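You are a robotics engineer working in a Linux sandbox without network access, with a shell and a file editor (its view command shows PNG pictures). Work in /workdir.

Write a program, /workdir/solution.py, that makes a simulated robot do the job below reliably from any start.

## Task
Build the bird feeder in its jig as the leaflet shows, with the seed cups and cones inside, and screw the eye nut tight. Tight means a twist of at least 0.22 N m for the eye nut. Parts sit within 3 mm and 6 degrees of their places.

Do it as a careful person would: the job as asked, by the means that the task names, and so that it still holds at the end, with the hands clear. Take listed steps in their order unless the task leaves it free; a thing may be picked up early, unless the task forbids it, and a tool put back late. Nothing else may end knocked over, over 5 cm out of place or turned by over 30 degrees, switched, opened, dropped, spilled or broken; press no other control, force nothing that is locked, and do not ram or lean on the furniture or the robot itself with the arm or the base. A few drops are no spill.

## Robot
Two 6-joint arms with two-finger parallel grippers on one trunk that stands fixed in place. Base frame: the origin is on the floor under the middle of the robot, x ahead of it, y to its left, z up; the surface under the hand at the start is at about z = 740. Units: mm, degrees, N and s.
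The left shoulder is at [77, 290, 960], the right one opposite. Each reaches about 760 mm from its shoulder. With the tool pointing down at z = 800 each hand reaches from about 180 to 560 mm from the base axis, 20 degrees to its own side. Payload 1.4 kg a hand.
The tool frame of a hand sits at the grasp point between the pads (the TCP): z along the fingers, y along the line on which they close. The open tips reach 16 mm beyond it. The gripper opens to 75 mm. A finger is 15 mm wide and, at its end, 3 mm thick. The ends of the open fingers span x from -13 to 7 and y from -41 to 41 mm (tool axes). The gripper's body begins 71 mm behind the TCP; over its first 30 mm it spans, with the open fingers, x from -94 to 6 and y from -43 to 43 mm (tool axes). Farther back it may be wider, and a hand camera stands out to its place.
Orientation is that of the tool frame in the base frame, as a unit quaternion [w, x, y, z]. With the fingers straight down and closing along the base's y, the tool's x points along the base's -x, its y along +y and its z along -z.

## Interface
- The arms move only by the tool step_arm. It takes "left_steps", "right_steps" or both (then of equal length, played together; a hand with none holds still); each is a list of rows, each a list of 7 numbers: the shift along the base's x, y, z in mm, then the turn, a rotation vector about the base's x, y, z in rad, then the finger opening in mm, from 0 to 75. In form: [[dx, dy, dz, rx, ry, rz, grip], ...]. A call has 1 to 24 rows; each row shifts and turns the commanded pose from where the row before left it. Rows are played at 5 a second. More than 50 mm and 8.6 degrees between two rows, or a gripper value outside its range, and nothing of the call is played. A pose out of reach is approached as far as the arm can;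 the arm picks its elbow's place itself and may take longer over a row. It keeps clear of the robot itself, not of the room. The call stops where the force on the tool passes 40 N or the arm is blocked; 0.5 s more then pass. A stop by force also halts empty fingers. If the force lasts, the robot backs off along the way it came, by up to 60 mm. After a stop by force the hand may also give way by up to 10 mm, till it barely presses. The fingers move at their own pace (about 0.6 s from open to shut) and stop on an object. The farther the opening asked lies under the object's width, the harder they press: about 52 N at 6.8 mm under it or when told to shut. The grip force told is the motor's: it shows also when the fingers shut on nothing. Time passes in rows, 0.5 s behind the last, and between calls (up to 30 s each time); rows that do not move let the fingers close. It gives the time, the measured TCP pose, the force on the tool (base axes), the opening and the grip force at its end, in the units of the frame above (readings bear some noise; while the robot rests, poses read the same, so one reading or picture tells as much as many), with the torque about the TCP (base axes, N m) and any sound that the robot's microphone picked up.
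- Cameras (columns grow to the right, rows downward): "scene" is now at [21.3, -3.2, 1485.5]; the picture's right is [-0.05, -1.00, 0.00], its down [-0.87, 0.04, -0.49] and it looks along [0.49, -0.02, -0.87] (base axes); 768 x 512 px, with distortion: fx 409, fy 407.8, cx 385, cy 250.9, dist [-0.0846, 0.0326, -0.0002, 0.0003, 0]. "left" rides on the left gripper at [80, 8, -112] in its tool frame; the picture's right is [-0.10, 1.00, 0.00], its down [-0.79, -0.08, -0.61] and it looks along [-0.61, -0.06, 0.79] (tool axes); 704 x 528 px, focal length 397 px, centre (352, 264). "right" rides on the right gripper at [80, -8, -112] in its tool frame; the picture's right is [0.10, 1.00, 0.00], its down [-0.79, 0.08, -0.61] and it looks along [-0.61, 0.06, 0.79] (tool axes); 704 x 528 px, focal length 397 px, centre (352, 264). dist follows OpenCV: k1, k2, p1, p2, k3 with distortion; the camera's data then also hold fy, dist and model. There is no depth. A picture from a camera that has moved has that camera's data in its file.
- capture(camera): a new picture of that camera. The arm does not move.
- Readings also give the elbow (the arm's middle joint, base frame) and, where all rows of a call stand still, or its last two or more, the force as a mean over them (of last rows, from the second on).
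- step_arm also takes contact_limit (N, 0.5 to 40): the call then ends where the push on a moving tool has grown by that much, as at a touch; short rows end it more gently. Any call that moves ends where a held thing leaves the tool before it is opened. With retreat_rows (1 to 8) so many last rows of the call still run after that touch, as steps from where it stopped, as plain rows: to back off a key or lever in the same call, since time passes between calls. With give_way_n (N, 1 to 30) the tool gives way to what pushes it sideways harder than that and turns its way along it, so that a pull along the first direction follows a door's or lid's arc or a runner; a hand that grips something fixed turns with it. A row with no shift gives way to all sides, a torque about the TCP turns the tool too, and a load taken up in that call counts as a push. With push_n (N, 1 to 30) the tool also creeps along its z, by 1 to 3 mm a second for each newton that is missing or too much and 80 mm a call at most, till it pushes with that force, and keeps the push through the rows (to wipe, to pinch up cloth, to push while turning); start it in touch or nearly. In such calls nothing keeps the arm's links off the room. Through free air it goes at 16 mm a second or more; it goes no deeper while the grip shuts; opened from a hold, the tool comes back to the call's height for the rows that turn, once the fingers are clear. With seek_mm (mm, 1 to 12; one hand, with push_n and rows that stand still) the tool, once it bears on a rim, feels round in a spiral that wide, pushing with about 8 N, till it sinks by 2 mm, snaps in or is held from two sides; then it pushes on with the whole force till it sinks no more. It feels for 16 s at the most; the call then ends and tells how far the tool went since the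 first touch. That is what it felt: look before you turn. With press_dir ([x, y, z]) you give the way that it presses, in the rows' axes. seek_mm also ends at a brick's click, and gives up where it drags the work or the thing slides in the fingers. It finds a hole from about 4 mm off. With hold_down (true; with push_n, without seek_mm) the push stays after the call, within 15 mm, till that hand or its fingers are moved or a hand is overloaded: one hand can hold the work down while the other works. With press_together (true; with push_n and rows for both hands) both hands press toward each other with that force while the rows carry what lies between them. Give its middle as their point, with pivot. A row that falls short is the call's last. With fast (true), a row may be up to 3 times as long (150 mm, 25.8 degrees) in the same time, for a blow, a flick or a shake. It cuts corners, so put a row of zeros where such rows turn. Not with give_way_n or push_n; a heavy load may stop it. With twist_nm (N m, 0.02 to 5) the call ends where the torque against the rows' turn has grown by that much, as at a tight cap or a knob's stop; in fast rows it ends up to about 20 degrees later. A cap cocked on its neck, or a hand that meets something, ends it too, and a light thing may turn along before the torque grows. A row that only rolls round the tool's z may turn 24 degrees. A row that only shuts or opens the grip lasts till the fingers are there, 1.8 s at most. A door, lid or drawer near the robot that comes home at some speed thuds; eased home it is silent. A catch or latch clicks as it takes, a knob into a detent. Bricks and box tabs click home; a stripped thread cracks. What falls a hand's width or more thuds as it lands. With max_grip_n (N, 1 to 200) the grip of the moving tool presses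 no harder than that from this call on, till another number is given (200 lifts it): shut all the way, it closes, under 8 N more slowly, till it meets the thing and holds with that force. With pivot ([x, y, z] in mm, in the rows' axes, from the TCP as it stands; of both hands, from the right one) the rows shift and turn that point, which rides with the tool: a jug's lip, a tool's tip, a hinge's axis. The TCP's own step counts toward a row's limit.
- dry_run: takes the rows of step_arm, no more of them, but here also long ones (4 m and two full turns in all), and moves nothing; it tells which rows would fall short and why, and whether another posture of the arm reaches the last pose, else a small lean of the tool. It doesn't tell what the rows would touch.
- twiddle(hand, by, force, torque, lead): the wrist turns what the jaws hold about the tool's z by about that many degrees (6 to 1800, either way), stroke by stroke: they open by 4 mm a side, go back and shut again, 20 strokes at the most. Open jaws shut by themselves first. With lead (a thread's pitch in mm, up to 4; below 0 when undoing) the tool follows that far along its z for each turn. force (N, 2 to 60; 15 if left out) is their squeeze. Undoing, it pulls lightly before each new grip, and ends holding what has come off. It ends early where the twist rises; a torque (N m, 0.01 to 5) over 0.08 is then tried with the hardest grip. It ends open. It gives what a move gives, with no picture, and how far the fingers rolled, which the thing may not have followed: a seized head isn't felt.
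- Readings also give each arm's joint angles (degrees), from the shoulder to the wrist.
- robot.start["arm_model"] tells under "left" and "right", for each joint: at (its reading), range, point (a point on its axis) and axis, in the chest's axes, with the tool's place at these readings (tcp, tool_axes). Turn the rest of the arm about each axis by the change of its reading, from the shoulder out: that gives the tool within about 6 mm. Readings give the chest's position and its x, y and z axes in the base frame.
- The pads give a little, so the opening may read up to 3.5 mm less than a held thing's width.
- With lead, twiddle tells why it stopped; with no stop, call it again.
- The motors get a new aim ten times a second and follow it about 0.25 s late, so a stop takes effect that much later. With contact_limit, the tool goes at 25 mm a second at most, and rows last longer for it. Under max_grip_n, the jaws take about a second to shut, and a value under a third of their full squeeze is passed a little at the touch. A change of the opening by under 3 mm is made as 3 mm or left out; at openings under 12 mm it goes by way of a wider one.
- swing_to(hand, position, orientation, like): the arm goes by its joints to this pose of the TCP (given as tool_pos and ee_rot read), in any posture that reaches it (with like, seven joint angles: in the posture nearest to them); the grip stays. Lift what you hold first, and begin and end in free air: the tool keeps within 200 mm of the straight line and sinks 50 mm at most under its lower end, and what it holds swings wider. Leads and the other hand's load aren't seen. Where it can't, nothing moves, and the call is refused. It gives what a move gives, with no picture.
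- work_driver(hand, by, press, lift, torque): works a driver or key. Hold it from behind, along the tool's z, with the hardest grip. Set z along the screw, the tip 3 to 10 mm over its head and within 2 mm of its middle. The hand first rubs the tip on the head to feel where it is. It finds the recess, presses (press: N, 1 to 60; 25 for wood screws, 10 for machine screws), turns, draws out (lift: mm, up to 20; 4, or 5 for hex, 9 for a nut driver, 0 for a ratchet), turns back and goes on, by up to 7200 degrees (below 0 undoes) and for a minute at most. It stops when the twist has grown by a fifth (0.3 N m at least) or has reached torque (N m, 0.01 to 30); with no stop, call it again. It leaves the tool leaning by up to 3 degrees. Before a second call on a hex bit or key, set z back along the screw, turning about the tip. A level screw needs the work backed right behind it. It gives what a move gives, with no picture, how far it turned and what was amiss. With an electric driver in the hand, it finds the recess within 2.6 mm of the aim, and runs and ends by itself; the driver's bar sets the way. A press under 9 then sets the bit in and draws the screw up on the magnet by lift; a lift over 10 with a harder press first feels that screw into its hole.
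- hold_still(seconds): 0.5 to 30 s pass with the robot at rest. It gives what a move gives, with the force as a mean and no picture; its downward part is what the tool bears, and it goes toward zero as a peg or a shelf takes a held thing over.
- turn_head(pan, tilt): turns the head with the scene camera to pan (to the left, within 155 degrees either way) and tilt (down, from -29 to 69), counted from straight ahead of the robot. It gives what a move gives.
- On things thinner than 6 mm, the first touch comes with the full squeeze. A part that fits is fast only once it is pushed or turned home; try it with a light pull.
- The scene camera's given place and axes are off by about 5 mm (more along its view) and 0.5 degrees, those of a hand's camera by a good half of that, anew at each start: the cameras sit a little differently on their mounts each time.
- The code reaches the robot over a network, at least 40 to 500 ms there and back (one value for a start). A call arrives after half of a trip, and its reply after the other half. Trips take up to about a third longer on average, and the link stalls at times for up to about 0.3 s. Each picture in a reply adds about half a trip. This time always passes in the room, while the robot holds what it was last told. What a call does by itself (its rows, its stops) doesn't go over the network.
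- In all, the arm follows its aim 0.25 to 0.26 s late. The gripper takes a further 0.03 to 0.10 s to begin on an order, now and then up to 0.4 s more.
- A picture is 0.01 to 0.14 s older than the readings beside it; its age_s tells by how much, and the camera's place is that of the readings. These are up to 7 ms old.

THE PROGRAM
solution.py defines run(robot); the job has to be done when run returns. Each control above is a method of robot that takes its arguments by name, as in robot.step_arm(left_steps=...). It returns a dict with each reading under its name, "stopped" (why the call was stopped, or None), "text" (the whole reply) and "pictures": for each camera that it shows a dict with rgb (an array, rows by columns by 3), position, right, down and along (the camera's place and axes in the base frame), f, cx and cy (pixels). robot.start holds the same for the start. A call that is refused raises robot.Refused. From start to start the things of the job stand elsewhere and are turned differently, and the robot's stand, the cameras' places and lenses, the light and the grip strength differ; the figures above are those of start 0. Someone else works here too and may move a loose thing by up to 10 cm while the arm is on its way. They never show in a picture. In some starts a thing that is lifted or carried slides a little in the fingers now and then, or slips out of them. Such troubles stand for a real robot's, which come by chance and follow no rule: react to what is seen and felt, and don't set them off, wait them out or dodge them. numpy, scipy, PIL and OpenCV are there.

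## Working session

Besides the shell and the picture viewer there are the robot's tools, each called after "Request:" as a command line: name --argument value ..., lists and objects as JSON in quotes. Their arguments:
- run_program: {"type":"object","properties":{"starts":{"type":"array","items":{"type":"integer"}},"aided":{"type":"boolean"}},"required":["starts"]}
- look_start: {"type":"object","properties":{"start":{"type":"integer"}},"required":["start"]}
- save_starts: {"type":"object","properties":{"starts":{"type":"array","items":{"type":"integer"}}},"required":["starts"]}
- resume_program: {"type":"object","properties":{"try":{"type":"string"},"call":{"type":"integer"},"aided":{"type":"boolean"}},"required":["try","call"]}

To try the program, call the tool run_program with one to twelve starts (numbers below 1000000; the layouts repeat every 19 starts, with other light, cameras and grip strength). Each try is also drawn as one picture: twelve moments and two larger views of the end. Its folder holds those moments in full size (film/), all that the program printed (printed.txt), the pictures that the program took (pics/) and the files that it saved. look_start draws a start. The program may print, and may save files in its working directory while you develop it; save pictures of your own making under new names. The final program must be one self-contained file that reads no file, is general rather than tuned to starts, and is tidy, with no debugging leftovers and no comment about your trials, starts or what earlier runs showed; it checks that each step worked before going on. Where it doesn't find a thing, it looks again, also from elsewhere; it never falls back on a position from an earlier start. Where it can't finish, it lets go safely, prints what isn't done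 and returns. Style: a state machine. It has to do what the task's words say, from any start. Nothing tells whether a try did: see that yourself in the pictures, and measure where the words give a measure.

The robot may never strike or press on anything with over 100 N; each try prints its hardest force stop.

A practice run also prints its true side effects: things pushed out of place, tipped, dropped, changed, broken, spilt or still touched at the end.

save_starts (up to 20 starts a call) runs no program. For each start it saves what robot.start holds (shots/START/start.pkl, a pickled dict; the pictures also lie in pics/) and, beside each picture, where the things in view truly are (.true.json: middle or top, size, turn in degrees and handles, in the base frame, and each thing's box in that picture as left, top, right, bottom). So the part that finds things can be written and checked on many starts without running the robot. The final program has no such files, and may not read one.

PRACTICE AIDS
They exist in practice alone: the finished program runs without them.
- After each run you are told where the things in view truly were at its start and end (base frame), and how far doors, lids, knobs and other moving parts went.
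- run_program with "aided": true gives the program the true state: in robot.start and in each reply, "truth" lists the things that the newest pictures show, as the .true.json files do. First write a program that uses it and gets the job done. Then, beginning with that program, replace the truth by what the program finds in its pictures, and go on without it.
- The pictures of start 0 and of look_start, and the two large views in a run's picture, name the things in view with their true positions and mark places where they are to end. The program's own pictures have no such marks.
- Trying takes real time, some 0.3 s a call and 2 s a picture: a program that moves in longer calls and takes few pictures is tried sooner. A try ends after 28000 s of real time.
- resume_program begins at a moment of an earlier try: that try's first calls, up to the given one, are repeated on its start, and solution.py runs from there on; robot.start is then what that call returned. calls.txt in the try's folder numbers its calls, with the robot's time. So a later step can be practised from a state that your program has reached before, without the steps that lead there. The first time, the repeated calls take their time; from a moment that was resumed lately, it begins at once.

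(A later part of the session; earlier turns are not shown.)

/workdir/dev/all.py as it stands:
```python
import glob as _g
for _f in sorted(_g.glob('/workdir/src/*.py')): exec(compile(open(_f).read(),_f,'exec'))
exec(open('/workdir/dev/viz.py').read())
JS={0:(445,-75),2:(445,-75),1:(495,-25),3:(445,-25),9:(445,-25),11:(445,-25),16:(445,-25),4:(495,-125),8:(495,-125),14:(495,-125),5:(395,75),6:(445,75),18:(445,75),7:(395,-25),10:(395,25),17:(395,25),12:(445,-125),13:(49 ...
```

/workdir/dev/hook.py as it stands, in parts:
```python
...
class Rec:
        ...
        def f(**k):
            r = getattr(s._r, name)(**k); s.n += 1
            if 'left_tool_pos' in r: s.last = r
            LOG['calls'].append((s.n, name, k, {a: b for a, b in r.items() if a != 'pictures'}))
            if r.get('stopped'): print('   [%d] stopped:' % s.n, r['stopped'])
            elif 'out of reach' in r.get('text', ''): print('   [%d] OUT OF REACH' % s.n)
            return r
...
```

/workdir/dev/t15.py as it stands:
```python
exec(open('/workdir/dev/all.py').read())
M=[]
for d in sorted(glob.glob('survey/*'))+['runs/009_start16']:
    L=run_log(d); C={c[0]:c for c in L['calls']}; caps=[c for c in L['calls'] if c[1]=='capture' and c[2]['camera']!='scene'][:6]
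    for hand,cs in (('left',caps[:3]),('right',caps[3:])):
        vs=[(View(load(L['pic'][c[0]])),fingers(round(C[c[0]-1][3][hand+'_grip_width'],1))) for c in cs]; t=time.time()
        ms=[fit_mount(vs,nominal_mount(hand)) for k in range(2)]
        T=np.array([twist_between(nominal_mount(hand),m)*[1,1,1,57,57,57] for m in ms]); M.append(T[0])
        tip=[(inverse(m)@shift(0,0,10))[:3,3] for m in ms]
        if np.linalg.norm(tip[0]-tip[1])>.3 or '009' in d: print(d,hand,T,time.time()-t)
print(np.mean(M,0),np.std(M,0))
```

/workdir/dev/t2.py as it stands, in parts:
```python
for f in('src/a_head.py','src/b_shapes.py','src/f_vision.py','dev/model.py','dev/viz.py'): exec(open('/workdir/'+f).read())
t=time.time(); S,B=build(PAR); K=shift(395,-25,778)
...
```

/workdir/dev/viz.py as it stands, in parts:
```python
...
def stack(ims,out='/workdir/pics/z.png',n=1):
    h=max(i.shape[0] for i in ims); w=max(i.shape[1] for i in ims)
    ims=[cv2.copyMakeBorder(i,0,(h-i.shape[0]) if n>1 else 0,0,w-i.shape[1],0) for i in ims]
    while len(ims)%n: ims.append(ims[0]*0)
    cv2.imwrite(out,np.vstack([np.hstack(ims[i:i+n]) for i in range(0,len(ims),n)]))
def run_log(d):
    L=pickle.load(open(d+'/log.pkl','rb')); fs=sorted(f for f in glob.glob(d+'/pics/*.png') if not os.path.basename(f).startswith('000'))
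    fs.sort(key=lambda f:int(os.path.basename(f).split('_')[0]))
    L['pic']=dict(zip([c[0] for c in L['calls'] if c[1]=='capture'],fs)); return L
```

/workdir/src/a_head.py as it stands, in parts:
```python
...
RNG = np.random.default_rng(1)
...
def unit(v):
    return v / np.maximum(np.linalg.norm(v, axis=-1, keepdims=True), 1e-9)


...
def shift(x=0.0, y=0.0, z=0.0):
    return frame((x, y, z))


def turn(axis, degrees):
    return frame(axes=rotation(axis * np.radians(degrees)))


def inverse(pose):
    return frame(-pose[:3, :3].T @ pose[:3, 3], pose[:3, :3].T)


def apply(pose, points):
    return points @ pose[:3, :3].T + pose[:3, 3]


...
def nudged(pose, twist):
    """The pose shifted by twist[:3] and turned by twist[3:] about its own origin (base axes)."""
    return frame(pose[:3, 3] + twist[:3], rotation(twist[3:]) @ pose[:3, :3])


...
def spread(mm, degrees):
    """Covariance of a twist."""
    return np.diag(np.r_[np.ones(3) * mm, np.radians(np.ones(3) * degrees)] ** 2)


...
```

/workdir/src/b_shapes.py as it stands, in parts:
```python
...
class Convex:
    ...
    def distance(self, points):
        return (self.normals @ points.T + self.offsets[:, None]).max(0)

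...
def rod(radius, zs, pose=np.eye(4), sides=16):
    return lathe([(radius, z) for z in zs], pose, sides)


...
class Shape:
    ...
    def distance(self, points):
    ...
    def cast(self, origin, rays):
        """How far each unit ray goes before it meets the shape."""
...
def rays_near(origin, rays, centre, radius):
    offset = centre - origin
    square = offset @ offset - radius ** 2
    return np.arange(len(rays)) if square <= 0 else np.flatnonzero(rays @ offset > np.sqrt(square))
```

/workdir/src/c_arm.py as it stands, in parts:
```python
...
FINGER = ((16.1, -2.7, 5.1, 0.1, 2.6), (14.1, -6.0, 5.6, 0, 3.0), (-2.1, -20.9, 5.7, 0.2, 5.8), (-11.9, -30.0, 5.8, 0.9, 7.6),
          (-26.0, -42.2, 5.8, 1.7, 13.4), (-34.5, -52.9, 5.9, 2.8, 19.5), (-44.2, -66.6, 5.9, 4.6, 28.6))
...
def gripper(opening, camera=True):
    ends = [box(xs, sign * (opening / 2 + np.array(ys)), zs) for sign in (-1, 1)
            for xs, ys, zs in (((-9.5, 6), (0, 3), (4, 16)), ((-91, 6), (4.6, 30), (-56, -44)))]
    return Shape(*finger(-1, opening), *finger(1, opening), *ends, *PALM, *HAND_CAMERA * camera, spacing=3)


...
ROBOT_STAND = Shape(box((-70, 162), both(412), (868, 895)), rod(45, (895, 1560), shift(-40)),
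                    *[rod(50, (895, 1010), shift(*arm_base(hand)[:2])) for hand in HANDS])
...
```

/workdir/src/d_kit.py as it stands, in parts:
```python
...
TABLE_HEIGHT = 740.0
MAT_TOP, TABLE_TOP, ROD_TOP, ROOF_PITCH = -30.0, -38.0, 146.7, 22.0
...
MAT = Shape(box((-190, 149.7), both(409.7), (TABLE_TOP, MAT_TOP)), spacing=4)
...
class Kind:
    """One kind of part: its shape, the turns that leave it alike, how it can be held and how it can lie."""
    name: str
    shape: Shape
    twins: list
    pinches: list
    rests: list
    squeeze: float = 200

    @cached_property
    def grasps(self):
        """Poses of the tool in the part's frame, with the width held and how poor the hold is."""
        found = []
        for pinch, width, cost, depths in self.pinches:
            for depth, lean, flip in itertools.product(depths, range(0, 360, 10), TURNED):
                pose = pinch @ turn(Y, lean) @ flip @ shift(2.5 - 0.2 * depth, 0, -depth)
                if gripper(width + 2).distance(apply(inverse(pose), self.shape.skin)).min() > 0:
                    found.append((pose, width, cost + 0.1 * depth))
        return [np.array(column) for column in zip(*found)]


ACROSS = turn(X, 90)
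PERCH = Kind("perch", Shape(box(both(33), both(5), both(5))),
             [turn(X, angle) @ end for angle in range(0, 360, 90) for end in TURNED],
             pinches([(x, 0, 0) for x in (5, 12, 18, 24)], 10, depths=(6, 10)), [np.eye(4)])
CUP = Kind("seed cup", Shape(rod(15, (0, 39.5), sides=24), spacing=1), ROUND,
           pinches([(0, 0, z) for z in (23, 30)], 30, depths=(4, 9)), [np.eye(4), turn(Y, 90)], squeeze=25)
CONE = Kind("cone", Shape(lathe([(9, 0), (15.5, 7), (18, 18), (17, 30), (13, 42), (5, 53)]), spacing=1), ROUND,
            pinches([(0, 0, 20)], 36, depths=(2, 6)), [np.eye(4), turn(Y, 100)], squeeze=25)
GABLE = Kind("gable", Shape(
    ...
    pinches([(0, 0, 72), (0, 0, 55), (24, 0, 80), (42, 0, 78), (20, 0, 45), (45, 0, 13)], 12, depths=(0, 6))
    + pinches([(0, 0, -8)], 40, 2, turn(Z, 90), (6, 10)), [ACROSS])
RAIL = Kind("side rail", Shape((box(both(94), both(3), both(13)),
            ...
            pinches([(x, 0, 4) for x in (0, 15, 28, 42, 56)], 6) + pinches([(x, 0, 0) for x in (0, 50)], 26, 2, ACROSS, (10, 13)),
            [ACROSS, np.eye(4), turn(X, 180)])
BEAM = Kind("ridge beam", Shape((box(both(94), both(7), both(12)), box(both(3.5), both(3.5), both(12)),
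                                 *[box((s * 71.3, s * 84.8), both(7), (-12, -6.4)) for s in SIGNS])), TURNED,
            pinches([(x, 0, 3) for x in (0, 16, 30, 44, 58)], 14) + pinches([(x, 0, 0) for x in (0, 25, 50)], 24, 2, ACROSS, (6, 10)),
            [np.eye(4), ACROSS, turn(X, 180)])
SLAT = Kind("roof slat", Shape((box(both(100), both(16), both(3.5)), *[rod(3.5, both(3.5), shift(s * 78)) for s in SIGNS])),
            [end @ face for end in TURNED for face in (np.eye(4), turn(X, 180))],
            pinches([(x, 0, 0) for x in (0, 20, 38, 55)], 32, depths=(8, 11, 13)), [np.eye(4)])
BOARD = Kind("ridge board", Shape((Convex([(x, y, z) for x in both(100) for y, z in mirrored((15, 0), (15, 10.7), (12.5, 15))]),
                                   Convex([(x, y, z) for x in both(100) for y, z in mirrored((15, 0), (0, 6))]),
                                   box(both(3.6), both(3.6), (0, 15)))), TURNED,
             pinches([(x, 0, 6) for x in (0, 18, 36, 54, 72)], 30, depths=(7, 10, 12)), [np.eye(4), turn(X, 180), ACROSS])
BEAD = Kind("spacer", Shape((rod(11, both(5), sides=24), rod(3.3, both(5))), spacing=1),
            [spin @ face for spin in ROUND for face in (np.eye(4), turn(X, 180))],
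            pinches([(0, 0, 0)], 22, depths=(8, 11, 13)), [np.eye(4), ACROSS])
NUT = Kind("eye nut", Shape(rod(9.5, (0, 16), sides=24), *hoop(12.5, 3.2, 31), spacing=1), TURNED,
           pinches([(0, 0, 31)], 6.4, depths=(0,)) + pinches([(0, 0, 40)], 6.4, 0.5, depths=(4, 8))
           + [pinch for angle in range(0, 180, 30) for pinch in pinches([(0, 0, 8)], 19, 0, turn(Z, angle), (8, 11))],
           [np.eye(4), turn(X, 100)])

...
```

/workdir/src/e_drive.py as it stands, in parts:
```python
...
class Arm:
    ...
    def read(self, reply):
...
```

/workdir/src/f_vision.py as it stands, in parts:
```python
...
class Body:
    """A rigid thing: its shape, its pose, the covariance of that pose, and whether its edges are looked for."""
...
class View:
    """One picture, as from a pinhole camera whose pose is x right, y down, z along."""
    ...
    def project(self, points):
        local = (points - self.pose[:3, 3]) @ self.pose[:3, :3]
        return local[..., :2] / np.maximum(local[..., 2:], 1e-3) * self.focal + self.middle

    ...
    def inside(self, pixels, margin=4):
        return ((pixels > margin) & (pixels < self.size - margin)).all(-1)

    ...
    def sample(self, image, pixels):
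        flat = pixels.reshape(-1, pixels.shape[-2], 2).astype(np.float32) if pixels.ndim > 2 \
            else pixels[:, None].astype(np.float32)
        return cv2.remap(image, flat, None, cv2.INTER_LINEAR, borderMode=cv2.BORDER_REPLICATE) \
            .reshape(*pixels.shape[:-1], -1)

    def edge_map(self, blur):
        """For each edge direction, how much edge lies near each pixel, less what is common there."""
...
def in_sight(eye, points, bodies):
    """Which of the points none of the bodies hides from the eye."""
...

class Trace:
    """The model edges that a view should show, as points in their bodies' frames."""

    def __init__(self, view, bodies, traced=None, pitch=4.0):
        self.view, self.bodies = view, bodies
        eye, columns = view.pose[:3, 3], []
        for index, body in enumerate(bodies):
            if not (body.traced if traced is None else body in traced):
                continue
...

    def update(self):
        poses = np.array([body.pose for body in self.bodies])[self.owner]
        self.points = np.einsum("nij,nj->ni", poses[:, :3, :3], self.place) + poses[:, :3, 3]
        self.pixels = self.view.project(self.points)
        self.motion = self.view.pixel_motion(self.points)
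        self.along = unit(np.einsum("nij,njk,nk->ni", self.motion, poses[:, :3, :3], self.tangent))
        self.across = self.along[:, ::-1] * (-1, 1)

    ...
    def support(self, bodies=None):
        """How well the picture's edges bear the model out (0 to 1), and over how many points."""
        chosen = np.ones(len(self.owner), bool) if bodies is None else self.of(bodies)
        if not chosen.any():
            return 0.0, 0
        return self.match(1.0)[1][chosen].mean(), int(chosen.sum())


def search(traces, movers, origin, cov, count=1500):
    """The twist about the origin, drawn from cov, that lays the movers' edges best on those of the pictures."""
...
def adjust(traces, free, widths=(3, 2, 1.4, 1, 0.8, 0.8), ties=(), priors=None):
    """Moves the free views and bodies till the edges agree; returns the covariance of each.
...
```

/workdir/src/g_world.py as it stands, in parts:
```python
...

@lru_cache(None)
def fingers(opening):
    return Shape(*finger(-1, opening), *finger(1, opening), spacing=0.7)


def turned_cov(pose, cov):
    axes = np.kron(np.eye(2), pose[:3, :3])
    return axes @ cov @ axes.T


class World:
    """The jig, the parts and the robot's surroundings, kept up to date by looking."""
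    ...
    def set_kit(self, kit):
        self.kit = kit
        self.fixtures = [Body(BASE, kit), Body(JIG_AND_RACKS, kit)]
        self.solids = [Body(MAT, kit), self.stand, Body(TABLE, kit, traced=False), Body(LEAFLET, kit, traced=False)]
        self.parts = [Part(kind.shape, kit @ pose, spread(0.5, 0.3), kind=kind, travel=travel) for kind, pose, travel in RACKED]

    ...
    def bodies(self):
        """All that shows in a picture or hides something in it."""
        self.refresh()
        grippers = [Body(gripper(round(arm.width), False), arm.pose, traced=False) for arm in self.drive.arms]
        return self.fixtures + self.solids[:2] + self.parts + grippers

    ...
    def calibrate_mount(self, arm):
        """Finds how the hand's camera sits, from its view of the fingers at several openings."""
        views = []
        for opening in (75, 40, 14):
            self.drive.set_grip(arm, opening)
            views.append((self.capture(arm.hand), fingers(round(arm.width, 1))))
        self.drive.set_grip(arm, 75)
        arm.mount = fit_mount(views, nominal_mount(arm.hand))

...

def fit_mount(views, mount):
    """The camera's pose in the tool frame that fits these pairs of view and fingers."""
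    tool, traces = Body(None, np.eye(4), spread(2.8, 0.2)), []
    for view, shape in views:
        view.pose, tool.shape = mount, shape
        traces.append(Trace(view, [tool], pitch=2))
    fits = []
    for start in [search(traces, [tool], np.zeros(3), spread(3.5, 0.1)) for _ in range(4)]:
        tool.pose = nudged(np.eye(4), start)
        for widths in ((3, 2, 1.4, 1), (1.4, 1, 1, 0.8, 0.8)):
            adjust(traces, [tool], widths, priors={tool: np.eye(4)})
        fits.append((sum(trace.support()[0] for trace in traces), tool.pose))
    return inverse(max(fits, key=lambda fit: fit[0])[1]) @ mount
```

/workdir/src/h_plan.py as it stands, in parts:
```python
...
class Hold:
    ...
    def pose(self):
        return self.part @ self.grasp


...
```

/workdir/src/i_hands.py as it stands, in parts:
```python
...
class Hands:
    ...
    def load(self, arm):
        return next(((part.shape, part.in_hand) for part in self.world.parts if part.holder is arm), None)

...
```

```bash
cd /workdir && python3 - <<'E'
p='src/f_vision.py'; s=open(p).read()
a=s.index('class Trace:'); b=s.index('    def update(self):')
s=s[:a]+'''def shown_edges(view, bodies, traced, pitch):
    """The edge points of the traced bodies that the view should show, some pitch pixels apart: place, tangent, owner."""
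    eye, columns = view.pose[:3, 3], [np.zeros((0, 10))]
    for index, body in enumerate(bodies):
        if body.traced if traced is None else body in traced:
            place, tangent, out, first, second, smooth, length, rank = body.shape.outline
            sight = place - (eye - body.pose[:3, 3]) @ body.pose[:3, :3]
            seen = length * np.linalg.norm(np.cross(tangent, sight), axis=1) * view.focal[0] / (sight ** 2).sum(1)
            keep = (rank * pitch < seen) & (~smooth | ((first * sight).sum(1) * (second * sight).sum(1) < 0))
            keep &= view.inside(view.project(apply(body.pose, place)))
            columns.append(np.c_[place[keep], tangent[keep], np.full(keep.sum(), index),
                                 apply(body.pose, place[keep] + 0.3 * out[keep])])
    table = np.vstack(columns)
    table = table[in_sight(eye, table[:, 7:], bodies)]
    return table[:, :3], table[:, 3:6], table[:, 6].astype(int)


class Trace:
    """The model edges that a view should show, as points in their bodies' frames."""

    def __init__(self, view, bodies, traced=None, pitch=4.0, edges=None):
        self.view, self.bodies = view, bodies
        self.place, self.tangent, self.owner = edges or shown_edges(view, bodies, traced, pitch)
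        self.update()

'''+s[b:]
open(p,'w').write(s)
p='src/g_world.py'; s=open(p).read()
a=s.index('@lru_cache(None)\ndef fingers'); b=s.index('def turned_cov')
s=s[:a]+s[b:]
s=s.replace("fingers(round(arm.width, 1))","arm.width")
a=s.index('def fit_mount')
s=s[:a]+'''def finger_edges(opening):
    """Points on those edges of the fingers that the hand's own camera sees."""
    z, back, front, inner, outer = np.array(FINGER).T
    lines = [(a, b, int(1.2 * (a[2] - b[2])) + 1) for x, y in ((front, outer), (back, inner))
             for a, b in itertools.pairwise(np.c_[x, y + opening / 2, z])]
    lines.append((*[np.array([front[0], opening / 2 + y, z[0]]) for y in (0.7, 2.0)], 9))
    place = np.vstack([np.linspace(a, b, count, endpoint=False) for a, b, count in lines])
    tangent = np.vstack([np.tile(unit(b - a), (count, 1)) for a, b, count in lines])
    return *[np.vstack([points, points * (1, -1, 1)]) for points in (place, tangent)], np.zeros(2 * len(place), int)


def fit_mount(views, mount):
    """The camera's pose in the tool frame that fits these pairs of view and opening."""
    tool, traces, fits = Body(None, np.eye(4), spread(2.8, 0.07)), [], []
    for view, opening in views:
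        view.pose = mount
        traces.append(Trace(view, [tool], edges=finger_edges(opening)))
    for start in [search(traces, [tool], np.zeros(3), 1.5 * tool.cov) for _ in range(4)]:
        tool.pose = nudged(np.eye(4), start)
        for widths in ((3, 2, 1.4, 1), (1.4, 1, 1, 0.8, 0.8)):
            adjust(traces, [tool], widths, priors={tool: np.eye(4)})
        fits.append((sum(trace.support()[0] for trace in traces), tool.pose))
    return inverse(max(fits, key=lambda fit: fit[0])[1]) @ mount
'''
open(p,'w').write(s)
E
sed -i "s/fingers(round(C\[c\[0\]-1\]\[3\]\[hand+'_grip_width'\],1))/C[c[0]-1][3][hand+'_grip_width']/" dev/t15.py; python3 dev/t15.py
```

```text
runs/009_start16 left [[ 1.69 -0.76 -0.13  0.05  0.04 -0.26]
 [ 1.7  -0.76 -0.13  0.05  0.04 -0.26]] 0.5725142955780029
runs/009_start16 right [[ 7.74  2.78 -3.29 -0.08 -0.02 -0.12]
 [ 7.74  2.78 -3.29 -0.08 -0.02 -0.12]] 0.5737104415893555
[-0.12  0.18  1.03 -0.04  0.04 -0.05] [2.67 1.85 3.01 0.09 0.06 0.14]
```

```bash
cd /workdir && cat > dev/sv.py <<'E'
exec(open('/workdir/dev/all.py').read())
def survey(n):
    """world and located views of a survey run"""
    L=run_log('survey/%d'%n); sn,pose,kit=L['scene']
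    class D: arms=[]
    w=World(None,D); w.set_kit(kit); views=[]
    v=View(load(L['pic'][sn])); v.pose=pose; v.name='scene'; v.hiders=[Body(ROBOT_STAND,np.eye(4))]; views.append(v)
    for k in L['looks']:
        (m,cam,p),=k['views']; v=View(load(L['pic'][m])); v.pose=p; v.name=cam
        v.hiders=[Body(ROBOT_STAND,np.eye(4))]+[Body(gripper(round(a[2]),False),a[1]) for a in k['arms'].values()]; views.append(v)
    return w,views
E
python3 - <<'E'
exec(open('/workdir/dev/sv.py').read())
ims=[]
for n in (21,28,26):
    w,vs=survey(n); ims+=[v.rgb[:330,:704,::-1].astype(np.uint8) for v in (vs[1],vs[3])]
w,vs=survey(34); ims+=[vs[0].rgb[100:430,32:736,::-1].astype(np.uint8),vs[2].rgb[:330,:,::-1].astype(np.uint8)]
stack(ims,n=2)
E
```

```text
(no output)
```

View /workdir/pics/z.png

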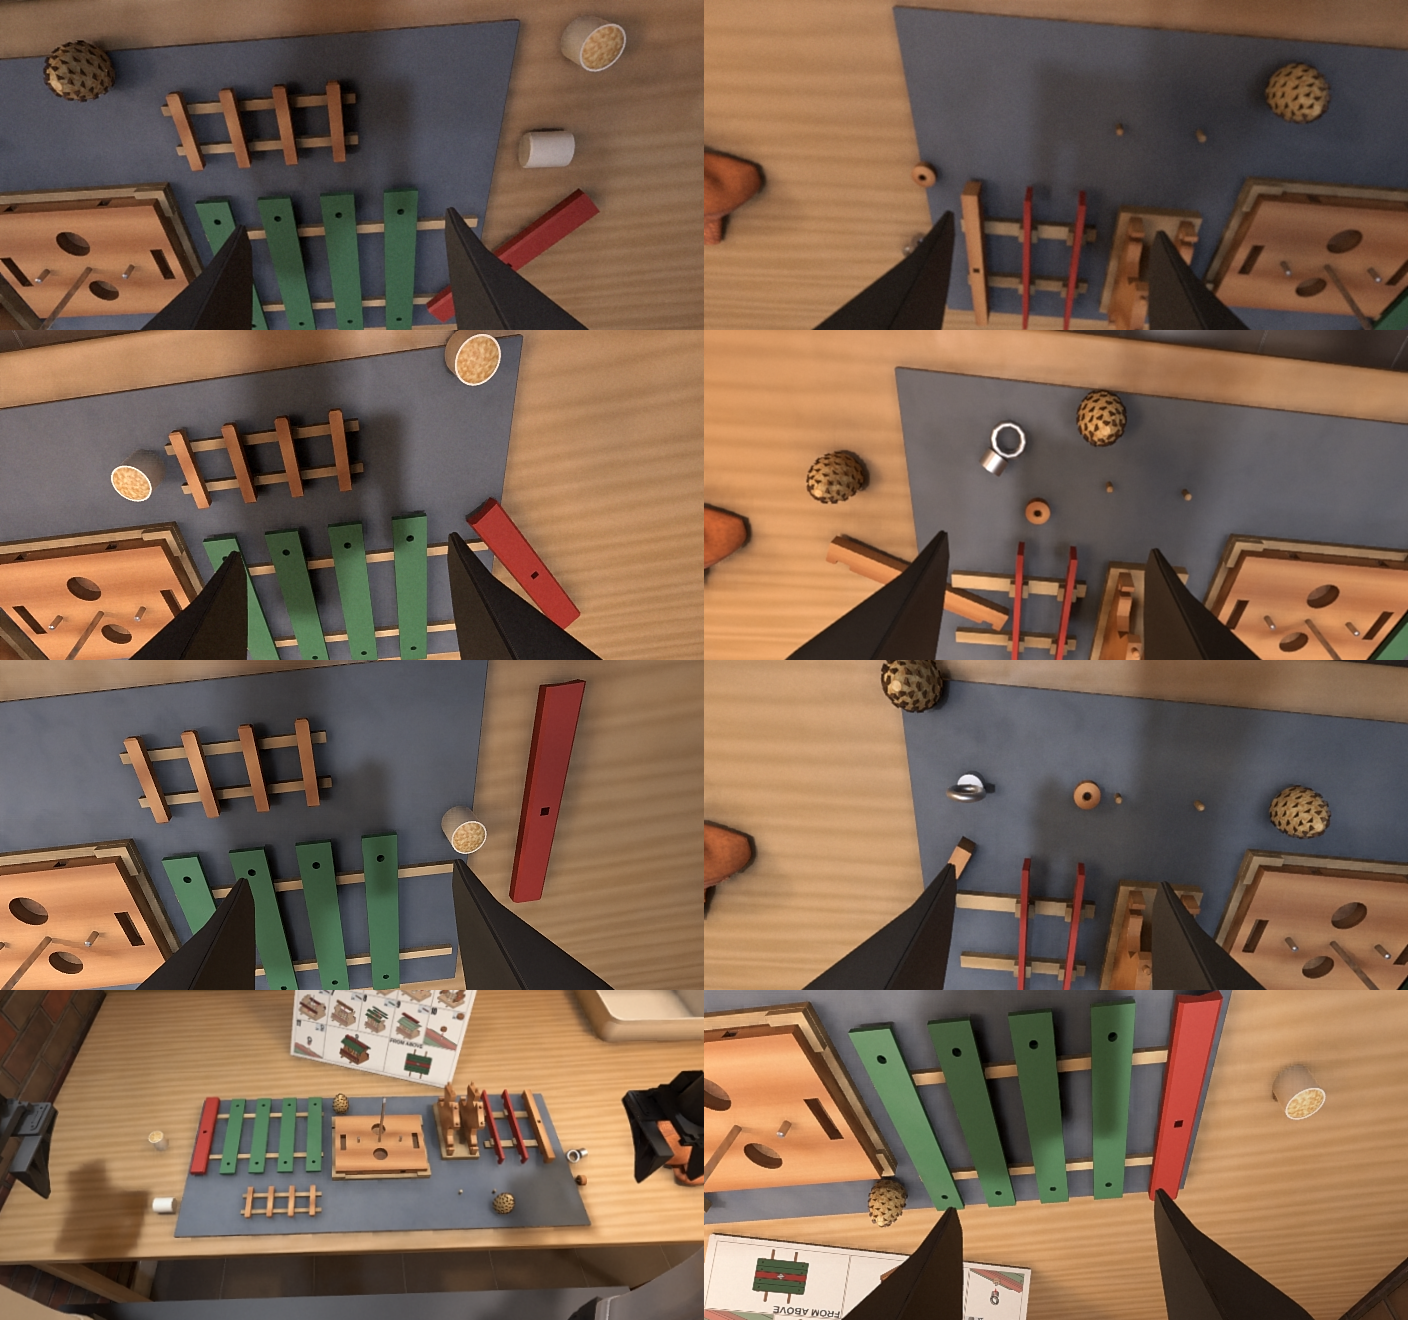

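```bash
cd /workdir && python3 - <<'E'
exec(open('/workdir/dev/sv.py').read())
import collections
print(json.dumps(json.load(open('shots/11/pics/000_scene.true.json')))[:0])
for t in json.load(open('shots/11/pics/000_scene.true.json'))['things'] if isinstance(json.load(open('shots/11/pics/000_scene.true.json')),dict) else json.load(open('shots/11/pics/000_scene.true.json')):
    if 'board' in t['name'] or 'cone' in t['name']: print(t)
def app(v):
    logs=np.log(cv2.GaussianBlur(v.rgb,(0,0),.8)+8); light=logs.mean(2)
    busy=cv2.GaussianBlur(abs(light-cv2.GaussianBlur(light,(0,0),2)),(0,0),2)
    return np.dstack([logs[...,0]-logs[...,1],logs[...,1]-logs[...,2],busy,light])
S=collections.defaultdict(list)
for n in range(19,38):
    w,vs=survey(n); J=np.array([*JS[n%19],778]); 
    tj=json.load(open('shots/%d/pics/000_scene.true.json'%(n%19))); tj=tj['things'] if isinstance(tj,dict) else tj
    for v in vs:
        A=app(v); bodies=w.fixtures+w.parts+v.hiders
        def samp(p):
            p=apply(w.kit,p); ok=in_sight(v.pose[:3,3],p,bodies)&v.inside(v.project(p))
            return np.median(v.sample(A,v.project(p[ok])),0) if ok.sum()>len(p)*.3 else None
        g=lambda xs,ys,z:np.array([[x,y,z] for x in xs for y in ys],float)
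        ref=samp(g(range(-180,140,20),range(-400,400,20),-29.5))
        if ref is None: continue
        S['mat',v.name=='scene'].append(ref.copy()); ref[2]=0
        T={'table':g(range(-200,140,20),[-500,-470,-440,440,470,500],-37),'base':g(range(-60,60,10),range(-60,60,10),.5),'slat':g(range(-40,120,10),[142,202,262,322],-14.5),'perch':g(range(-155,-100,5),[142,184,226,268],-11.5)}
        for t in tj:
            m=np.array(t['middle'])-J
            if 'cone' in t['name']: T['cone']=m+RNG.normal(0,4,(30,3))
            if 'cup' in t['name']: T['cuptop']=m+RNG.normal(0,3,(30,3))+(0,0,19); T['cuplow']=m+RNG.normal(0,2,(30,3))-(0,0,10)
            if 'board' in t['name'] or 'beam' in t['name']:
                a=np.radians(t['turn'] if 'turn' in t else t['turn_deg']); T[t['name']]=m+np.outer(np.linspace(-70,70,30),(np.cos(a),np.sin(a),0))+(0,0,3)
        for k,p in T.items():
            s=samp(p)
            if s is not None: S[k,v.name=='scene'].append(s-ref)
for k in sorted(S): a=np.array(S[k]); print(k,len(a),np.median(a,0),np.percentile(a,5,0),np.percentile(a,95,0))
E
```

```text
{'name': 'ridge board', 'centre': [339.0, 420.0, 751.0], 'size': [200.0, 30.0, 15.0], 'yaw': 22.0, 'tilt': 15, 'foot_top_z': [740.0, 763.0], 'box': [190, 225, 214, 311]}
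{'name': 'seeded cone', 'centre': [374.0, -239.0, 775.0], 'size': [36.0, 36.0, 54.0], 'yaw': 58.0, 'tilt': 0, 'foot_top_z': [748.0, 802.0], 'box': [496, 259, 516, 280]}Traceback (most recent call last):
  File "<stdin>", line 25, in <module>
KeyError: 'middle'
```

```bash
cd /workdir && cat > dev/t17.py <<'E'
exec(open('/workdir/dev/sv.py').read())
import collections
def app(v):
    logs=np.log(cv2.GaussianBlur(v.rgb,(0,0),.8)+8); light=logs.mean(2)
    busy=cv2.GaussianBlur(abs(light-cv2.GaussianBlur(light,(0,0),2)),(0,0),2)
    return np.dstack([logs[...,0]-logs[...,1],logs[...,1]-logs[...,2],busy,light])
S=collections.defaultdict(list)
for n in range(19,38):
    w,vs=survey(n); J=np.array([*JS[n%19],778]); 
    tj=json.load(open('shots/%d/pics/000_scene.true.json'%(n%19))); tj=tj['things'] if isinstance(tj,dict) else tj
    for v in vs:
        A=app(v); bodies=w.fixtures+w.parts+v.hiders
        def samp(p):
            p=apply(w.kit,p); ok=in_sight(v.pose[:3,3],p,bodies)&v.inside(v.project(p))
            return np.median(v.sample(A,v.project(p[ok])),0) if ok.sum()>len(p)*.3 else None
        g=lambda xs,ys,z:np.array([[x,y,z] for x in xs for y in ys],float)
        ref=samp(g(range(-180,140,20),range(-400,400,20),-29.5))
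        if ref is None: continue
        S['mat',v.name=='scene'].append(ref.copy()); ref[2]=0
        T={'table':g(range(-200,140,20),[-500,-470,-440,440,470,500],-37),'base':g(range(-60,60,10),range(-60,60,10),.5),'slat':g(range(-40,120,10),[142,202,262,322],-14.5),'perch':g(range(-155,-100,5),[142,184,226,268],-11.5)}
        for t in tj:
            if 'centre' not in t: continue
            m=np.array(t['centre'])-J
            if 'cone' in t['name']: T['cone']=m+RNG.normal(0,4,(30,3))
            if 'cup' in t['name']: T['cuptop']=m+RNG.normal(0,3,(30,3))+(0,0,19); T['cuplow']=m+RNG.normal(0,2,(30,3))-(0,0,10)
            if 'board' in t['name'] or 'beam' in t['name']:
                a=np.radians(t['yaw']); T[t['name']]=m+np.outer(np.linspace(-70,70,30),(np.cos(a),np.sin(a),0))+(0,0,3)
        for k,p in T.items():
            s=samp(p)
            if s is not None: S[k,v.name=='scene'].append(s-ref)
for k in sorted(S): a=np.array(S[k]); print(k,len(a),np.median(a,0),np.percentile(a,5,0),np.percentile(a,95,0))
E
python3 dev/t17.py
```

```text
('base', False) 25 [0.34 0.4  0.01 0.28] [0.32 0.37 0.01 0.18] [0.35 0.43 0.01 0.45]
('base', True) 19 [0.35 0.43 0.02 0.32] [0.34 0.41 0.02 0.26] [0.37 0.44 0.03 0.38]
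('cone', False) 13 [0.28 0.51 0.14 0.17] [ 0.24  0.42  0.08 -0.06] [0.34 0.58 0.18 0.25]
('cone', True) 19 [0.26 0.46 0.06 0.05] [ 0.24  0.44  0.04 -0.15] [0.3  0.51 0.1  0.14]
('cuplow', False) 7 [0.14 0.18 0.01 0.43] [0.09 0.12 0.01 0.13] [0.23 0.29 0.05 0.61]
('cuplow', True) 18 [0.16 0.25 0.04 0.39] [0.09 0.14 0.02 0.14] [0.22 0.32 0.07 0.65]
('cuptop', False) 7 [0.21 0.41 0.03 0.52] [0.19 0.37 0.03 0.44] [0.22 0.41 0.04 0.65]
('cuptop', True) 19 [0.23 0.44 0.03 0.37] [0.09 0.14 0.02 0.  ] [0.33 0.55 0.04 0.7 ]
('mat', False) 25 [ 0.03 -0.02  0.01  4.51] [-0.04 -0.07  0.    4.33] [0.08 0.02 0.01 4.72]
('mat', True) 19 [ 0.01 -0.05  0.01  4.58] [-0.04 -0.1   0.01  4.42] [ 0.03 -0.02  0.02  4.83]
('perch', False) 6 [0.41 0.46 0.02 0.16] [0.4  0.44 0.02 0.03] [0.42 0.48 0.03 0.24]
('perch', True) 19 [0.34 0.39 0.1  0.3 ] [0.31 0.36 0.09 0.21] [0.37 0.41 0.11 0.35]
('ridge beam', False) 16 [0.32 0.44 0.05 0.55] [0.3  0.43 0.02 0.08] [0.36 0.48 0.1  0.62]
('ridge beam', True) 19 [0.34 0.44 0.15 0.3 ] [0.29 0.39 0.11 0.01] [0.44 0.54 0.17 0.5 ]
('ridge board', False) 4 [ 0.96  0.18  0.01 -0.13] [ 0.93  0.17  0.   -0.28] [ 0.99  0.18  0.04 -0.04]
('ridge board', True) 19 [ 0.98  0.19  0.01 -0.25] [ 0.84  0.12  0.01 -0.84] [ 1.11  0.33  0.06 -0.1 ]
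('slat', False) 9 [-0.38  0.35  0.01 -0.01] [-0.4   0.32  0.   -0.04] [-0.34  0.37  0.01  0.07]
('slat', True) 19 [-0.36  0.35  0.01 -0.02] [-0.38  0.33  0.   -0.12] [-0.35  0.36  0.01  0.03]
('table', False) 25 [0.25 0.39 0.01 0.51] [0.22 0.33 0.01 0.27] [0.27 0.42 0.01 0.64]
('table', True) 19 [0.29 0.4  0.02 0.32] [0.24 0.36 0.01 0.05] [0.34 0.46 0.02 0.4 ]
```

```bash
cd /workdir && python3 - <<'E'
p='src/d_kit.py'; s=open(p).read()
s=s.replace('''    rests: list
    squeeze: float = 200
''','''    rests: list
    tones: tuple
    squeeze: float = 200

    @cached_property
    def template(self):
        """A few points on the edges (place, direction, face normals, whether round), and a few inside."""
        place, tangent, _, first, second, smooth, length, _ = self.shape.outline
        chosen = RNG.choice(len(place), 130, p=length / length.sum())
        direction = np.where(smooth[:, None], unit(first + second), tangent)
        inner = RNG.uniform(self.shape.corners.min(0), self.shape.corners.max(0), (600, 3))
        inner = inner[self.shape.distance(inner) < -1.5][:24]
        return *[column[chosen].astype(np.float32) for column in (place, direction, first, second)], smooth[chosen], inner
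''')
s=s.replace('''ACROSS = turn(X, 90)
''','''# Tones: red over green and green over blue (as logarithms, less those of the mat), and how busy the texture is,
# each as a mean and a spread.
WOOD = (((0.37, 0.44, 0.05), (0.06, 0.06, 0.1)),)
RED = (((0.97, 0.2, 0.03), (0.15, 0.1, 0.1)),)
GREEN = (((-0.37, 0.35, 0.03), (0.1, 0.08, 0.1)),)
SEEDS = (((0.28, 0.5, 0.11), (0.06, 0.08, 0.05)),)
PAPER = (((0.13, 0.19, 0.03), (0.06, 0.08, 0.04)), ((0.21, 0.41, 0.035), (0.04, 0.06, 0.02)))
STEEL = (((0.08, 0.1, 0.16), (0.1, 0.13, 0.09)),)
BACKGROUND = (((0.26, 0.39, 0.01), (0.035, 0.04, 0.02)), ((0, 0, 0.01), (0.04, 0.05, 0.02)))

ACROSS = turn(X, 90)
''')
s=s.replace("depths=(6, 10)), [np.eye(4)])\nCUP","depths=(6, 10)), [np.eye(4)], WOOD)\nCUP")
s=s.replace("[np.eye(4), turn(Y, 90)], squeeze=25)","[np.eye(4), turn(Y, 90)], PAPER, 25)")
s=s.replace("[np.eye(4), turn(Y, 100)], squeeze=25)","[np.eye(4), turn(Y, 100)], SEEDS, 25)")
s=s.replace("(6, 10)), [ACROSS])","(6, 10)), [ACROSS], WOOD)")
s=s.replace("[ACROSS, np.eye(4), turn(X, 180)])","[ACROSS, np.eye(4), turn(X, 180)], RED)")
s=s.replace("[np.eye(4), ACROSS, turn(X, 180)])","[np.eye(4), ACROSS, turn(X, 180)], WOOD)")
s=s.replace("depths=(8, 11, 13)), [np.eye(4)])","depths=(8, 11, 13)), [np.eye(4)], GREEN)")
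s=s.replace("[np.eye(4), turn(X, 180), ACROSS])","[np.eye(4), turn(X, 180), ACROSS], RED)")
s=s.replace("[np.eye(4), ACROSS])\nNUT","[np.eye(4), ACROSS], WOOD)\nNUT")
s=s.replace("[np.eye(4), turn(X, 100)])","[np.eye(4), turn(X, 100)], STEEL)")
s=s.replace("rod(15, (0, 39.5), sides=24)","rod(15, (0, 39.5), sides=24)").replace("(13, 42), (5, 53)]","(13, 42), (5, 54)]")
open(p,'w').write(s)
E
cat > src/g_find.py <<'E'


# ---------------------------------------------------------------- finding loose parts

def likeness(features, tones):
    return np.max([np.exp(-0.5 * (((features - np.float32(mean)) / np.float32(size)) ** 2).sum(-1)) for mean, size in tones], axis=0)


def tone_features(view):
    logs = np.log(cv2.GaussianBlur(view.rgb, (0, 0), 0.8) + 8)
    light = logs.mean(2)
    busy = cv2.GaussianBlur(abs(light - cv2.GaussianBlur(light, (0, 0), 2)), (0, 0), 2)
    return np.dstack([logs[..., 0] - logs[..., 1], logs[..., 1] - logs[..., 2], busy])


class Scan:
    """What a located picture shows besides the bodies that are known."""

    def __init__(self, view, tint):
        self.view, self.bodies, self.maps = view, [], {}
        self.features = tone_features(view) - tint
        self.plain = likeness(self.features, BACKGROUND)
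        layers = view.edge_map(0.5)
        angles = 2 * np.pi * np.arange(View.BINS) / View.BINS
        self.lines = np.einsum("khw,kc->hwc", layers, np.float32([np.cos(angles), np.sin(angles)]).T)
        self.depth = np.full(view.size[::-1], np.inf, np.float32)
        self.free = np.ones(view.size[::-1], np.float32)

    def explain(self, bodies):
        """Takes these bodies' edges and colours out of what is to be searched."""
        view, eye = self.view, self.view.pose[:3, 3]
        self.bodies += bodies
        self.maps.clear()
        columns, rows = np.meshgrid(*[np.arange(1.5, size, 4) for size in view.size])
        rays, depth = view.rays(np.c_[columns.ravel(), rows.ravel()]), np.full(columns.size, np.inf, np.float32)
        for body in bodies:
            if body.shape is not MAT:
                near, axes = rays_near(eye, rays, apply(body.pose, body.shape.centre), body.shape.radius), body.pose[:3, :3]
                depth[near] = np.minimum(depth[near], body.shape.cast((eye - body.pose[:3, 3]) @ axes, rays[near] @ axes))
        depth = cv2.resize(depth.reshape(columns.shape), view.size, interpolation=cv2.INTER_NEAREST)
        self.depth = np.minimum(self.depth, depth)
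        self.free[cv2.dilate(np.isfinite(depth).astype(np.uint8), np.ones((5, 5))) > 0] = 0
        known = np.zeros(view.size[::-1], np.uint8)
        column, row = Trace(view, self.bodies, [body for body in bodies if body.traced], 1).pixels.round().astype(int).T
        known[row, column] = 1
        self.lines[cv2.dilate(known, np.ones((5, 5))) > 0] = 0

    def layers(self, kind, blur):
        """For each pixel: the edge direction (doubled), how well the colour suits the kind, and the free depth."""
        if (kind, blur) not in self.maps:
            colour = np.log((likeness(self.features, kind.tones) + 0.1) / (0.7 * self.plain + 0.16)) / 2
            colour = np.minimum(colour, self.free)
            self.maps[kind, blur] = cv2.copyMakeBorder(
                np.dstack([cv2.GaussianBlur(self.lines, (0, 0), blur) * blur ** 0.7, cv2.GaussianBlur(colour, (0, 0), blur),
                           self.depth])[2:-2, 2:-2], 2, 2, 2, 2, cv2.BORDER_CONSTANT, value=0).astype(np.float32)
        return self.maps[kind, blur]

    def read(self, layers, points):
        """The layers' values at these points (n x 3 x m, in the camera's frame), and whether the points can be seen."""
        view = self.view
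        flat = points[:, :2] / np.maximum(points[:, 2:], 1)
        column, row = ((flat[:, k] * float(view.focal[k]) + float(view.middle[k]) + 0.5).clip(0, view.size[k] - 1).astype(np.int32)
                       for k in (0, 1))
        values = layers.reshape(-1, 4)[row * int(view.size[0]) + column]
        return values, (points ** 2).sum(1) < (values[..., 3] + 4) ** 2, flat

    def score(self, kind, poses, blur):
        """How strongly the picture speaks for a part of this kind at each of the poses; blur is in mm."""
        place, direction, first, second, smooth, inner = kind.template
        local = (inverse(self.view.pose) @ poses).astype(np.float32)
        axes, origin = local[:, :3, :3], local[:, :3, 3:]
        scale = self.view.focal[0] / max(self.view.pose[2, 3] - TABLE_HEIGHT, 150) / 1.15
        layers = self.layers(kind, max(round(blur * scale), 1))
        values, seen, _ = self.read(layers, axes @ inner.T.astype(np.float32) + origin)
        scores = (values[..., 2] * seen).mean(1)
        rows = np.flatnonzero(seen.any(1))
        axes, origin = axes[rows], origin[rows]
        eye = -(origin.transpose(0, 2, 1) @ axes)[:, 0]
        facing = [(eye @ normal.T - (place * normal).sum(1)) / np.linalg.norm(eye, axis=1, keepdims=True) for normal in (first, second)]
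        shown = np.where(smooth, abs(facing[0] + facing[1]) < 0.55, np.where(facing[0] * facing[1] < 0, 1, 0.4 * (facing[0] > 0)))
        values, seen, flat = self.read(layers, axes @ place.T + origin)
        heading = axes @ direction.T
        dx, dy = (heading[:, k] - flat[:, k] * heading[:, 2] for k in (0, 1))
        length = np.sqrt(dx * dx + dy * dy) + 1e-6
        agreement = (values[..., 0] * (dx * dx - dy * dy) + values[..., 1] * 2 * dx * dy) / length * np.where(smooth, 1, -1)
        scores[rows] += 1.5 * (shown * seen * (agreement - 0.12 * length)).sum(1) / (shown * length).sum(1)
        return scores * min(scale, 1.0) ** 0.5


def scattered(poses, sizes):
    """The poses, each shifted and turned at random by about these sizes (mm and degrees, along its own heading)."""
    draws = RNG.standard_normal((len(poses), 6)) * sizes
    result = poses.copy()
    result[:, :3, 3] += draws[:, :3]
    result[:, :3, :3] = Rotation.from_rotvec(draws[:, 3:], degrees=True).as_matrix() @ poses[:, :3, :3]
    return result


class Floor:
    """The heights of the table and of what is known to lie on it."""

    def __init__(self, kit, bodies):
        self.corner = kit[:2, 3] - (320, 800)
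        cells = self.corner + 4 * np.stack(np.meshgrid(range(200), range(400), indexing="ij"), -1)
        on_mat = MAT.distance(apply(inverse(kit), np.c_[cells.reshape(-1, 2), np.full(80000, kit[2, 3] + MAT_TOP - 1)])) < 0
        self.heights = np.where(on_mat, MAT_TOP, TABLE_TOP).reshape(200, 400) + kit[2, 3]
        for body in bodies:
            points = apply(body.pose, body.shape.skin)
            np.maximum.at(self.heights, self.cells(points), points[:, 2])

    def cells(self, points):
        return tuple(((points[..., k] - self.corner[k]) / 4).round().astype(int).clip(0, size - 1) for k, size in enumerate((200, 400)))

    def settle(self, kind, rest, places, headings):
        """The poses in which a part comes to rest on what lies under it."""
        poses = np.tile(np.eye(4), (len(places), 1, 1))
        poses[:, :3, :3] = Rotation.from_rotvec(np.outer(headings, Z)).as_matrix()
        poses[:, :2, 3] = places[:, :2]
        lying = rest @ shift(*-kind.shape.centre)
        skin = apply(lying, kind.shape.skin)
        under = skin[skin[:, 2] < skin[:, 2].min() + 3]
        under = under[np.linspace(0, len(under) - 1, 40).astype(int)]
        heights = self.heights[self.cells(under @ poses[:, :3, :3].transpose(0, 2, 1) + poses[:, None, :3, 3])] - under[:, 2]
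        slopes = np.linspace(-0.2, 0.2, 17) if kind.shape.radius > 50 else np.zeros(1)
        lifts = (heights[:, None] - slopes[:, None] * under[:, 0]).max(2) + 4 * abs(slopes)
        poses[:, 2, 3] = lifts.min(1) - 4 * abs(slopes[lifts.argmin(1)])
        poses[:, :3, :3] = poses[:, :3, :3] @ Rotation.from_rotvec(np.outer(-slopes[lifts.argmin(1)], Y)).as_matrix()
        return poses @ lying


def resting_doubt(kind, pose):
    """The covariance of a part's pose when it was found lying there."""
    long = kind.shape.radius > 50
    axis = np.outer(pose[:3, 0], pose[:3, 0]) * long
    cov = np.diag(np.r_[3, 3, 1.5 + 2 * long, np.radians([2, 2, 10 - 7 * long])] ** 2)
    cov[3:, 3:] += axis * np.radians(9) ** 2
    return cov


def guesses(scans, floor, kind, places, count=3):
    """The likeliest poses for a part of this kind with its middle near one of the places, each with its score."""
    found = []
    for rest in kind.rests:
        lying = apply(rest, kind.shape.skin)
        middles = np.c_[places[:, :2], floor.heights[floor.cells(places)] + np.ptp(lying[:, 2]) / 2]
        appeal = np.zeros(len(places))
        for scan in scans:
            values, seen, _ = scan.read(scan.layers(kind, 3), apply(inverse(scan.view.pose), middles).T[None])
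            appeal += (seen * values[..., 2])[0]
        spots = middles[np.argsort(-appeal - 0.25 * RNG.gumbel(size=len(appeal)))[:500]]
        spots = np.repeat(spots, 3 if kind.shape.radius < 50 else 8, 0)
        headings = RNG.uniform(0, 2 * np.pi, len(spots))
        for blur in (5, 4, 3, 2, 1.5, 1.5):
            poses = floor.settle(kind, rest, spots, headings)
            scores = sum(scan.score(kind, poses, blur) for scan in scans)
            order, best = np.argsort(-scores), []
            while len(order) and len(best) < 4 * (count + 2):
                near = np.linalg.norm(spots[order, :2] - spots[order[0], :2], axis=1) < 0.6 * kind.shape.radius + 8
                best += list(np.resize(order[near][:4], 4))
                order = order[~near]
            leaders = [(scores[k], poses[k]) for k in best[::4]]
            draws = RNG.standard_normal((25 * len(best), 3)) * (np.arange(25 * len(best))[:, None] % 25 > 0)
            spots, headings = np.repeat(spots[best], 25, 0), np.repeat(headings[best], 25)
            spots[:, :2] += 0.7 * blur * draws[:, :2] + np.c_[np.cos(headings), np.sin(headings)] \
                * RNG.normal(0, 0.03 * blur * kind.shape.radius, (len(spots), 1)) * draws[:, :1].astype(bool)
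            headings += draws[:, 2] * blur / kind.shape.radius * RNG.choice((1, 1, 5), len(spots))
        found += leaders
    return sorted(found, key=lambda guess: -guess[0])[:2 * count]
E
cat > dev/t18.py <<'E'
exec(open('/workdir/dev/sv.py').read())
def tint_of(w,v):
    p=apply(w.kit,np.array([[x,y,-29.5] for x in range(-180,140,20) for y in range(-400,400,20)]))
    ok=in_sight(v.pose[:3,3],p,w.fixtures+w.parts+v.hiders)&v.inside(v.project(p))
    return np.median(v.sample(tone_features(v),v.project(p[ok])),0)*np.float32((1,1,0))
def scans_of(w,vs):
    out=[]
    for v in vs:
        for b in v.hiders: b.traced=False
        s=Scan(v,tint_of(w,v)); s.explain(w.fixtures+w.solids[:1]+w.parts+v.hiders); out.append(s)
    return out
if __name__=='__main__':
  for n in eval(sys.argv[1]):
    w,vs=survey(n); t=time.time(); scans=scans_of(w,vs); fl=Floor(w.kit,w.fixtures+w.parts); print('==',n,round(time.time()-t,1))
    places=apply(w.kit,np.array([[x,y,0] for x in range(-230,165,5) for y in range(-620,620,5)]))
    for kind in (BOARD,CONE,BEAM,CUP,NUT,BEAD):
        t=time.time(); g=guesses(scans,fl,kind,places)
        print('%-12s'%kind.name,' '.join('%.2f(%d,%d,%d|%d)'%(s,*(apply(p,kind.shape.centre)-w.kit[:3,3]*(1,1,0)+(*JS[n%19],0)),np.degrees(np.arccos(p[2,2].clip(-1,1)))) for s,p in g[:5]),round(time.time()-t,1))
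E
python3 dev/t18.py 21,28,26,34
```

```text
== 21 0.9
ridge board  3.80(484,360,757|174) 3.18(486,362,757|5) 2.85(483,355,764|90) 2.67(436,417,747|180) 1.86(437,419,747|0) 1.0
cone         2.41(283,-179,775|0) 1.88(282,-181,765|100) 1.75(264,7,775|0) 1.38(260,11,765|100) 0.98(272,386,767|0) 0.7
ridge beam   3.00(481,-433,770|179) 2.66(484,-434,770|0) 2.14(504,-439,765|90) 1.95(546,-436,766|171) 1.50(550,-436,766|8) 0.9
seed cup     1.98(359,375,755|90) 1.45(273,385,759|0) 1.21(274,386,755|90) 1.12(286,-180,767|0) 1.07(351,374,759|0) 0.8
eye nut      1.14(364,390,747|100) 0.88(363,356,753|100) 0.81(357,391,763|0) 0.65(429,-308,764|100) 0.63(448,-303,781|0) 0.7
spacer       3.00(483,-438,759|90) 2.94(550,-438,759|90) 2.89(416,-438,759|90) 2.71(565,-439,759|90) 2.68(388,-480,753|0) 0.7
== 28 0.7
ridge board  5.15(470,419,752|177) 4.70(482,427,752|2) 3.07(526,459,747|180) 3.01(481,419,760|90) 2.46(538,467,747|0) 0.9
cone         2.33(269,-272,775|0) 1.74(477,-370,765|100) 1.65(264,-270,765|100) 1.52(335,-482,757|100) 1.40(336,-480,767|0) 0.6
ridge beam   2.61(455,-430,755|90) 2.56(449,-431,760|180) 2.44(452,-426,760|0) 1.19(464,-364,789|168) 1.17(425,-497,751|90) 0.9
seed cup     1.93(314,77,767|0) 1.89(479,389,767|0) 1.60(264,346,767|0) 1.41(261,342,763|90) 1.37(604,99,755|90) 0.8
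eye nut      1.70(299,-349,755|100) 1.50(292,-344,771|0) 1.42(314,-357,771|0) 1.03(309,75,771|0) 0.97(279,-337,755|100) 0.6
spacer       2.87(489,-354,759|90) 2.84(481,-375,759|90) 2.78(470,-398,759|90) 2.68(473,-400,753|0) 2.67(484,-375,753|0) 0.6
== 26 0.5
ridge board  3.23(332,447,747|180) 2.61(334,450,747|0) 2.52(335,447,755|90) 1.61(258,445,747|180) 1.48(405,450,747|179) 0.9
cone         2.51(273,-108,775|0) 1.89(273,-109,765|100) 1.64(208,-416,775|0) 1.36(207,-414,765|100) 1.19(334,370,775|0) 0.6
ridge beam   1.99(415,-431,760|179) 1.90(415,-430,760|0) 1.50(422,-439,754|90) 1.05(473,-461,757|177) 0.77(356,-399,760|0) 0.9
seed cup     2.10(334,370,767|0) 1.73(334,371,763|90) 1.09(424,-250,777|90) 0.86(421,-250,783|0) 0.85(539,-10,763|90) 0.8
eye nut      1.70(277,-378,771|0) 1.53(277,-394,755|100) 1.32(285,-370,755|100) 1.14(260,-377,755|100) 0.76(281,-290,755|100) 0.6
spacer       2.58(279,-282,753|0) 1.87(276,-282,759|90) 1.85(361,-398,759|90) 1.54(378,-409,759|90) 1.45(458,-453,751|90) 0.6
== 34 0.5
ridge board  3.26(532,305,763|180) 3.00(535,308,763|0) 2.14(547,299,771|90) 1.86(601,305,762|171) 1.47(604,309,761|7) 0.9
cone         3.12(604,5,775|0) 2.40(604,6,765|100) 2.33(345,-313,775|0) 1.58(342,-312,765|100) 0.90(526,-442,765|100) 0.6
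ridge beam   2.09(536,-433,770|0) 1.99(534,-434,770|180) 1.68(556,-441,765|90) 1.54(608,-437,765|171) 1.23(602,-435,766|8) 0.9
seed cup     2.36(521,408,759|0) 1.98(526,412,755|90) 1.72(451,342,755|90) 1.53(539,422,759|0) 1.26(282,-20,755|90) 0.8
eye nut      2.84(464,-507,747|100) 1.77(455,-496,763|0) 1.65(457,-529,747|100) 1.16(439,-488,755|100) 0.89(362,356,763|0) 0.6
spacer       2.44(610,-438,759|90) 2.33(591,-436,766|90) 2.07(611,-439,753|0) 1.91(595,-435,763|0) 1.76(627,-441,753|0) 0.6
```

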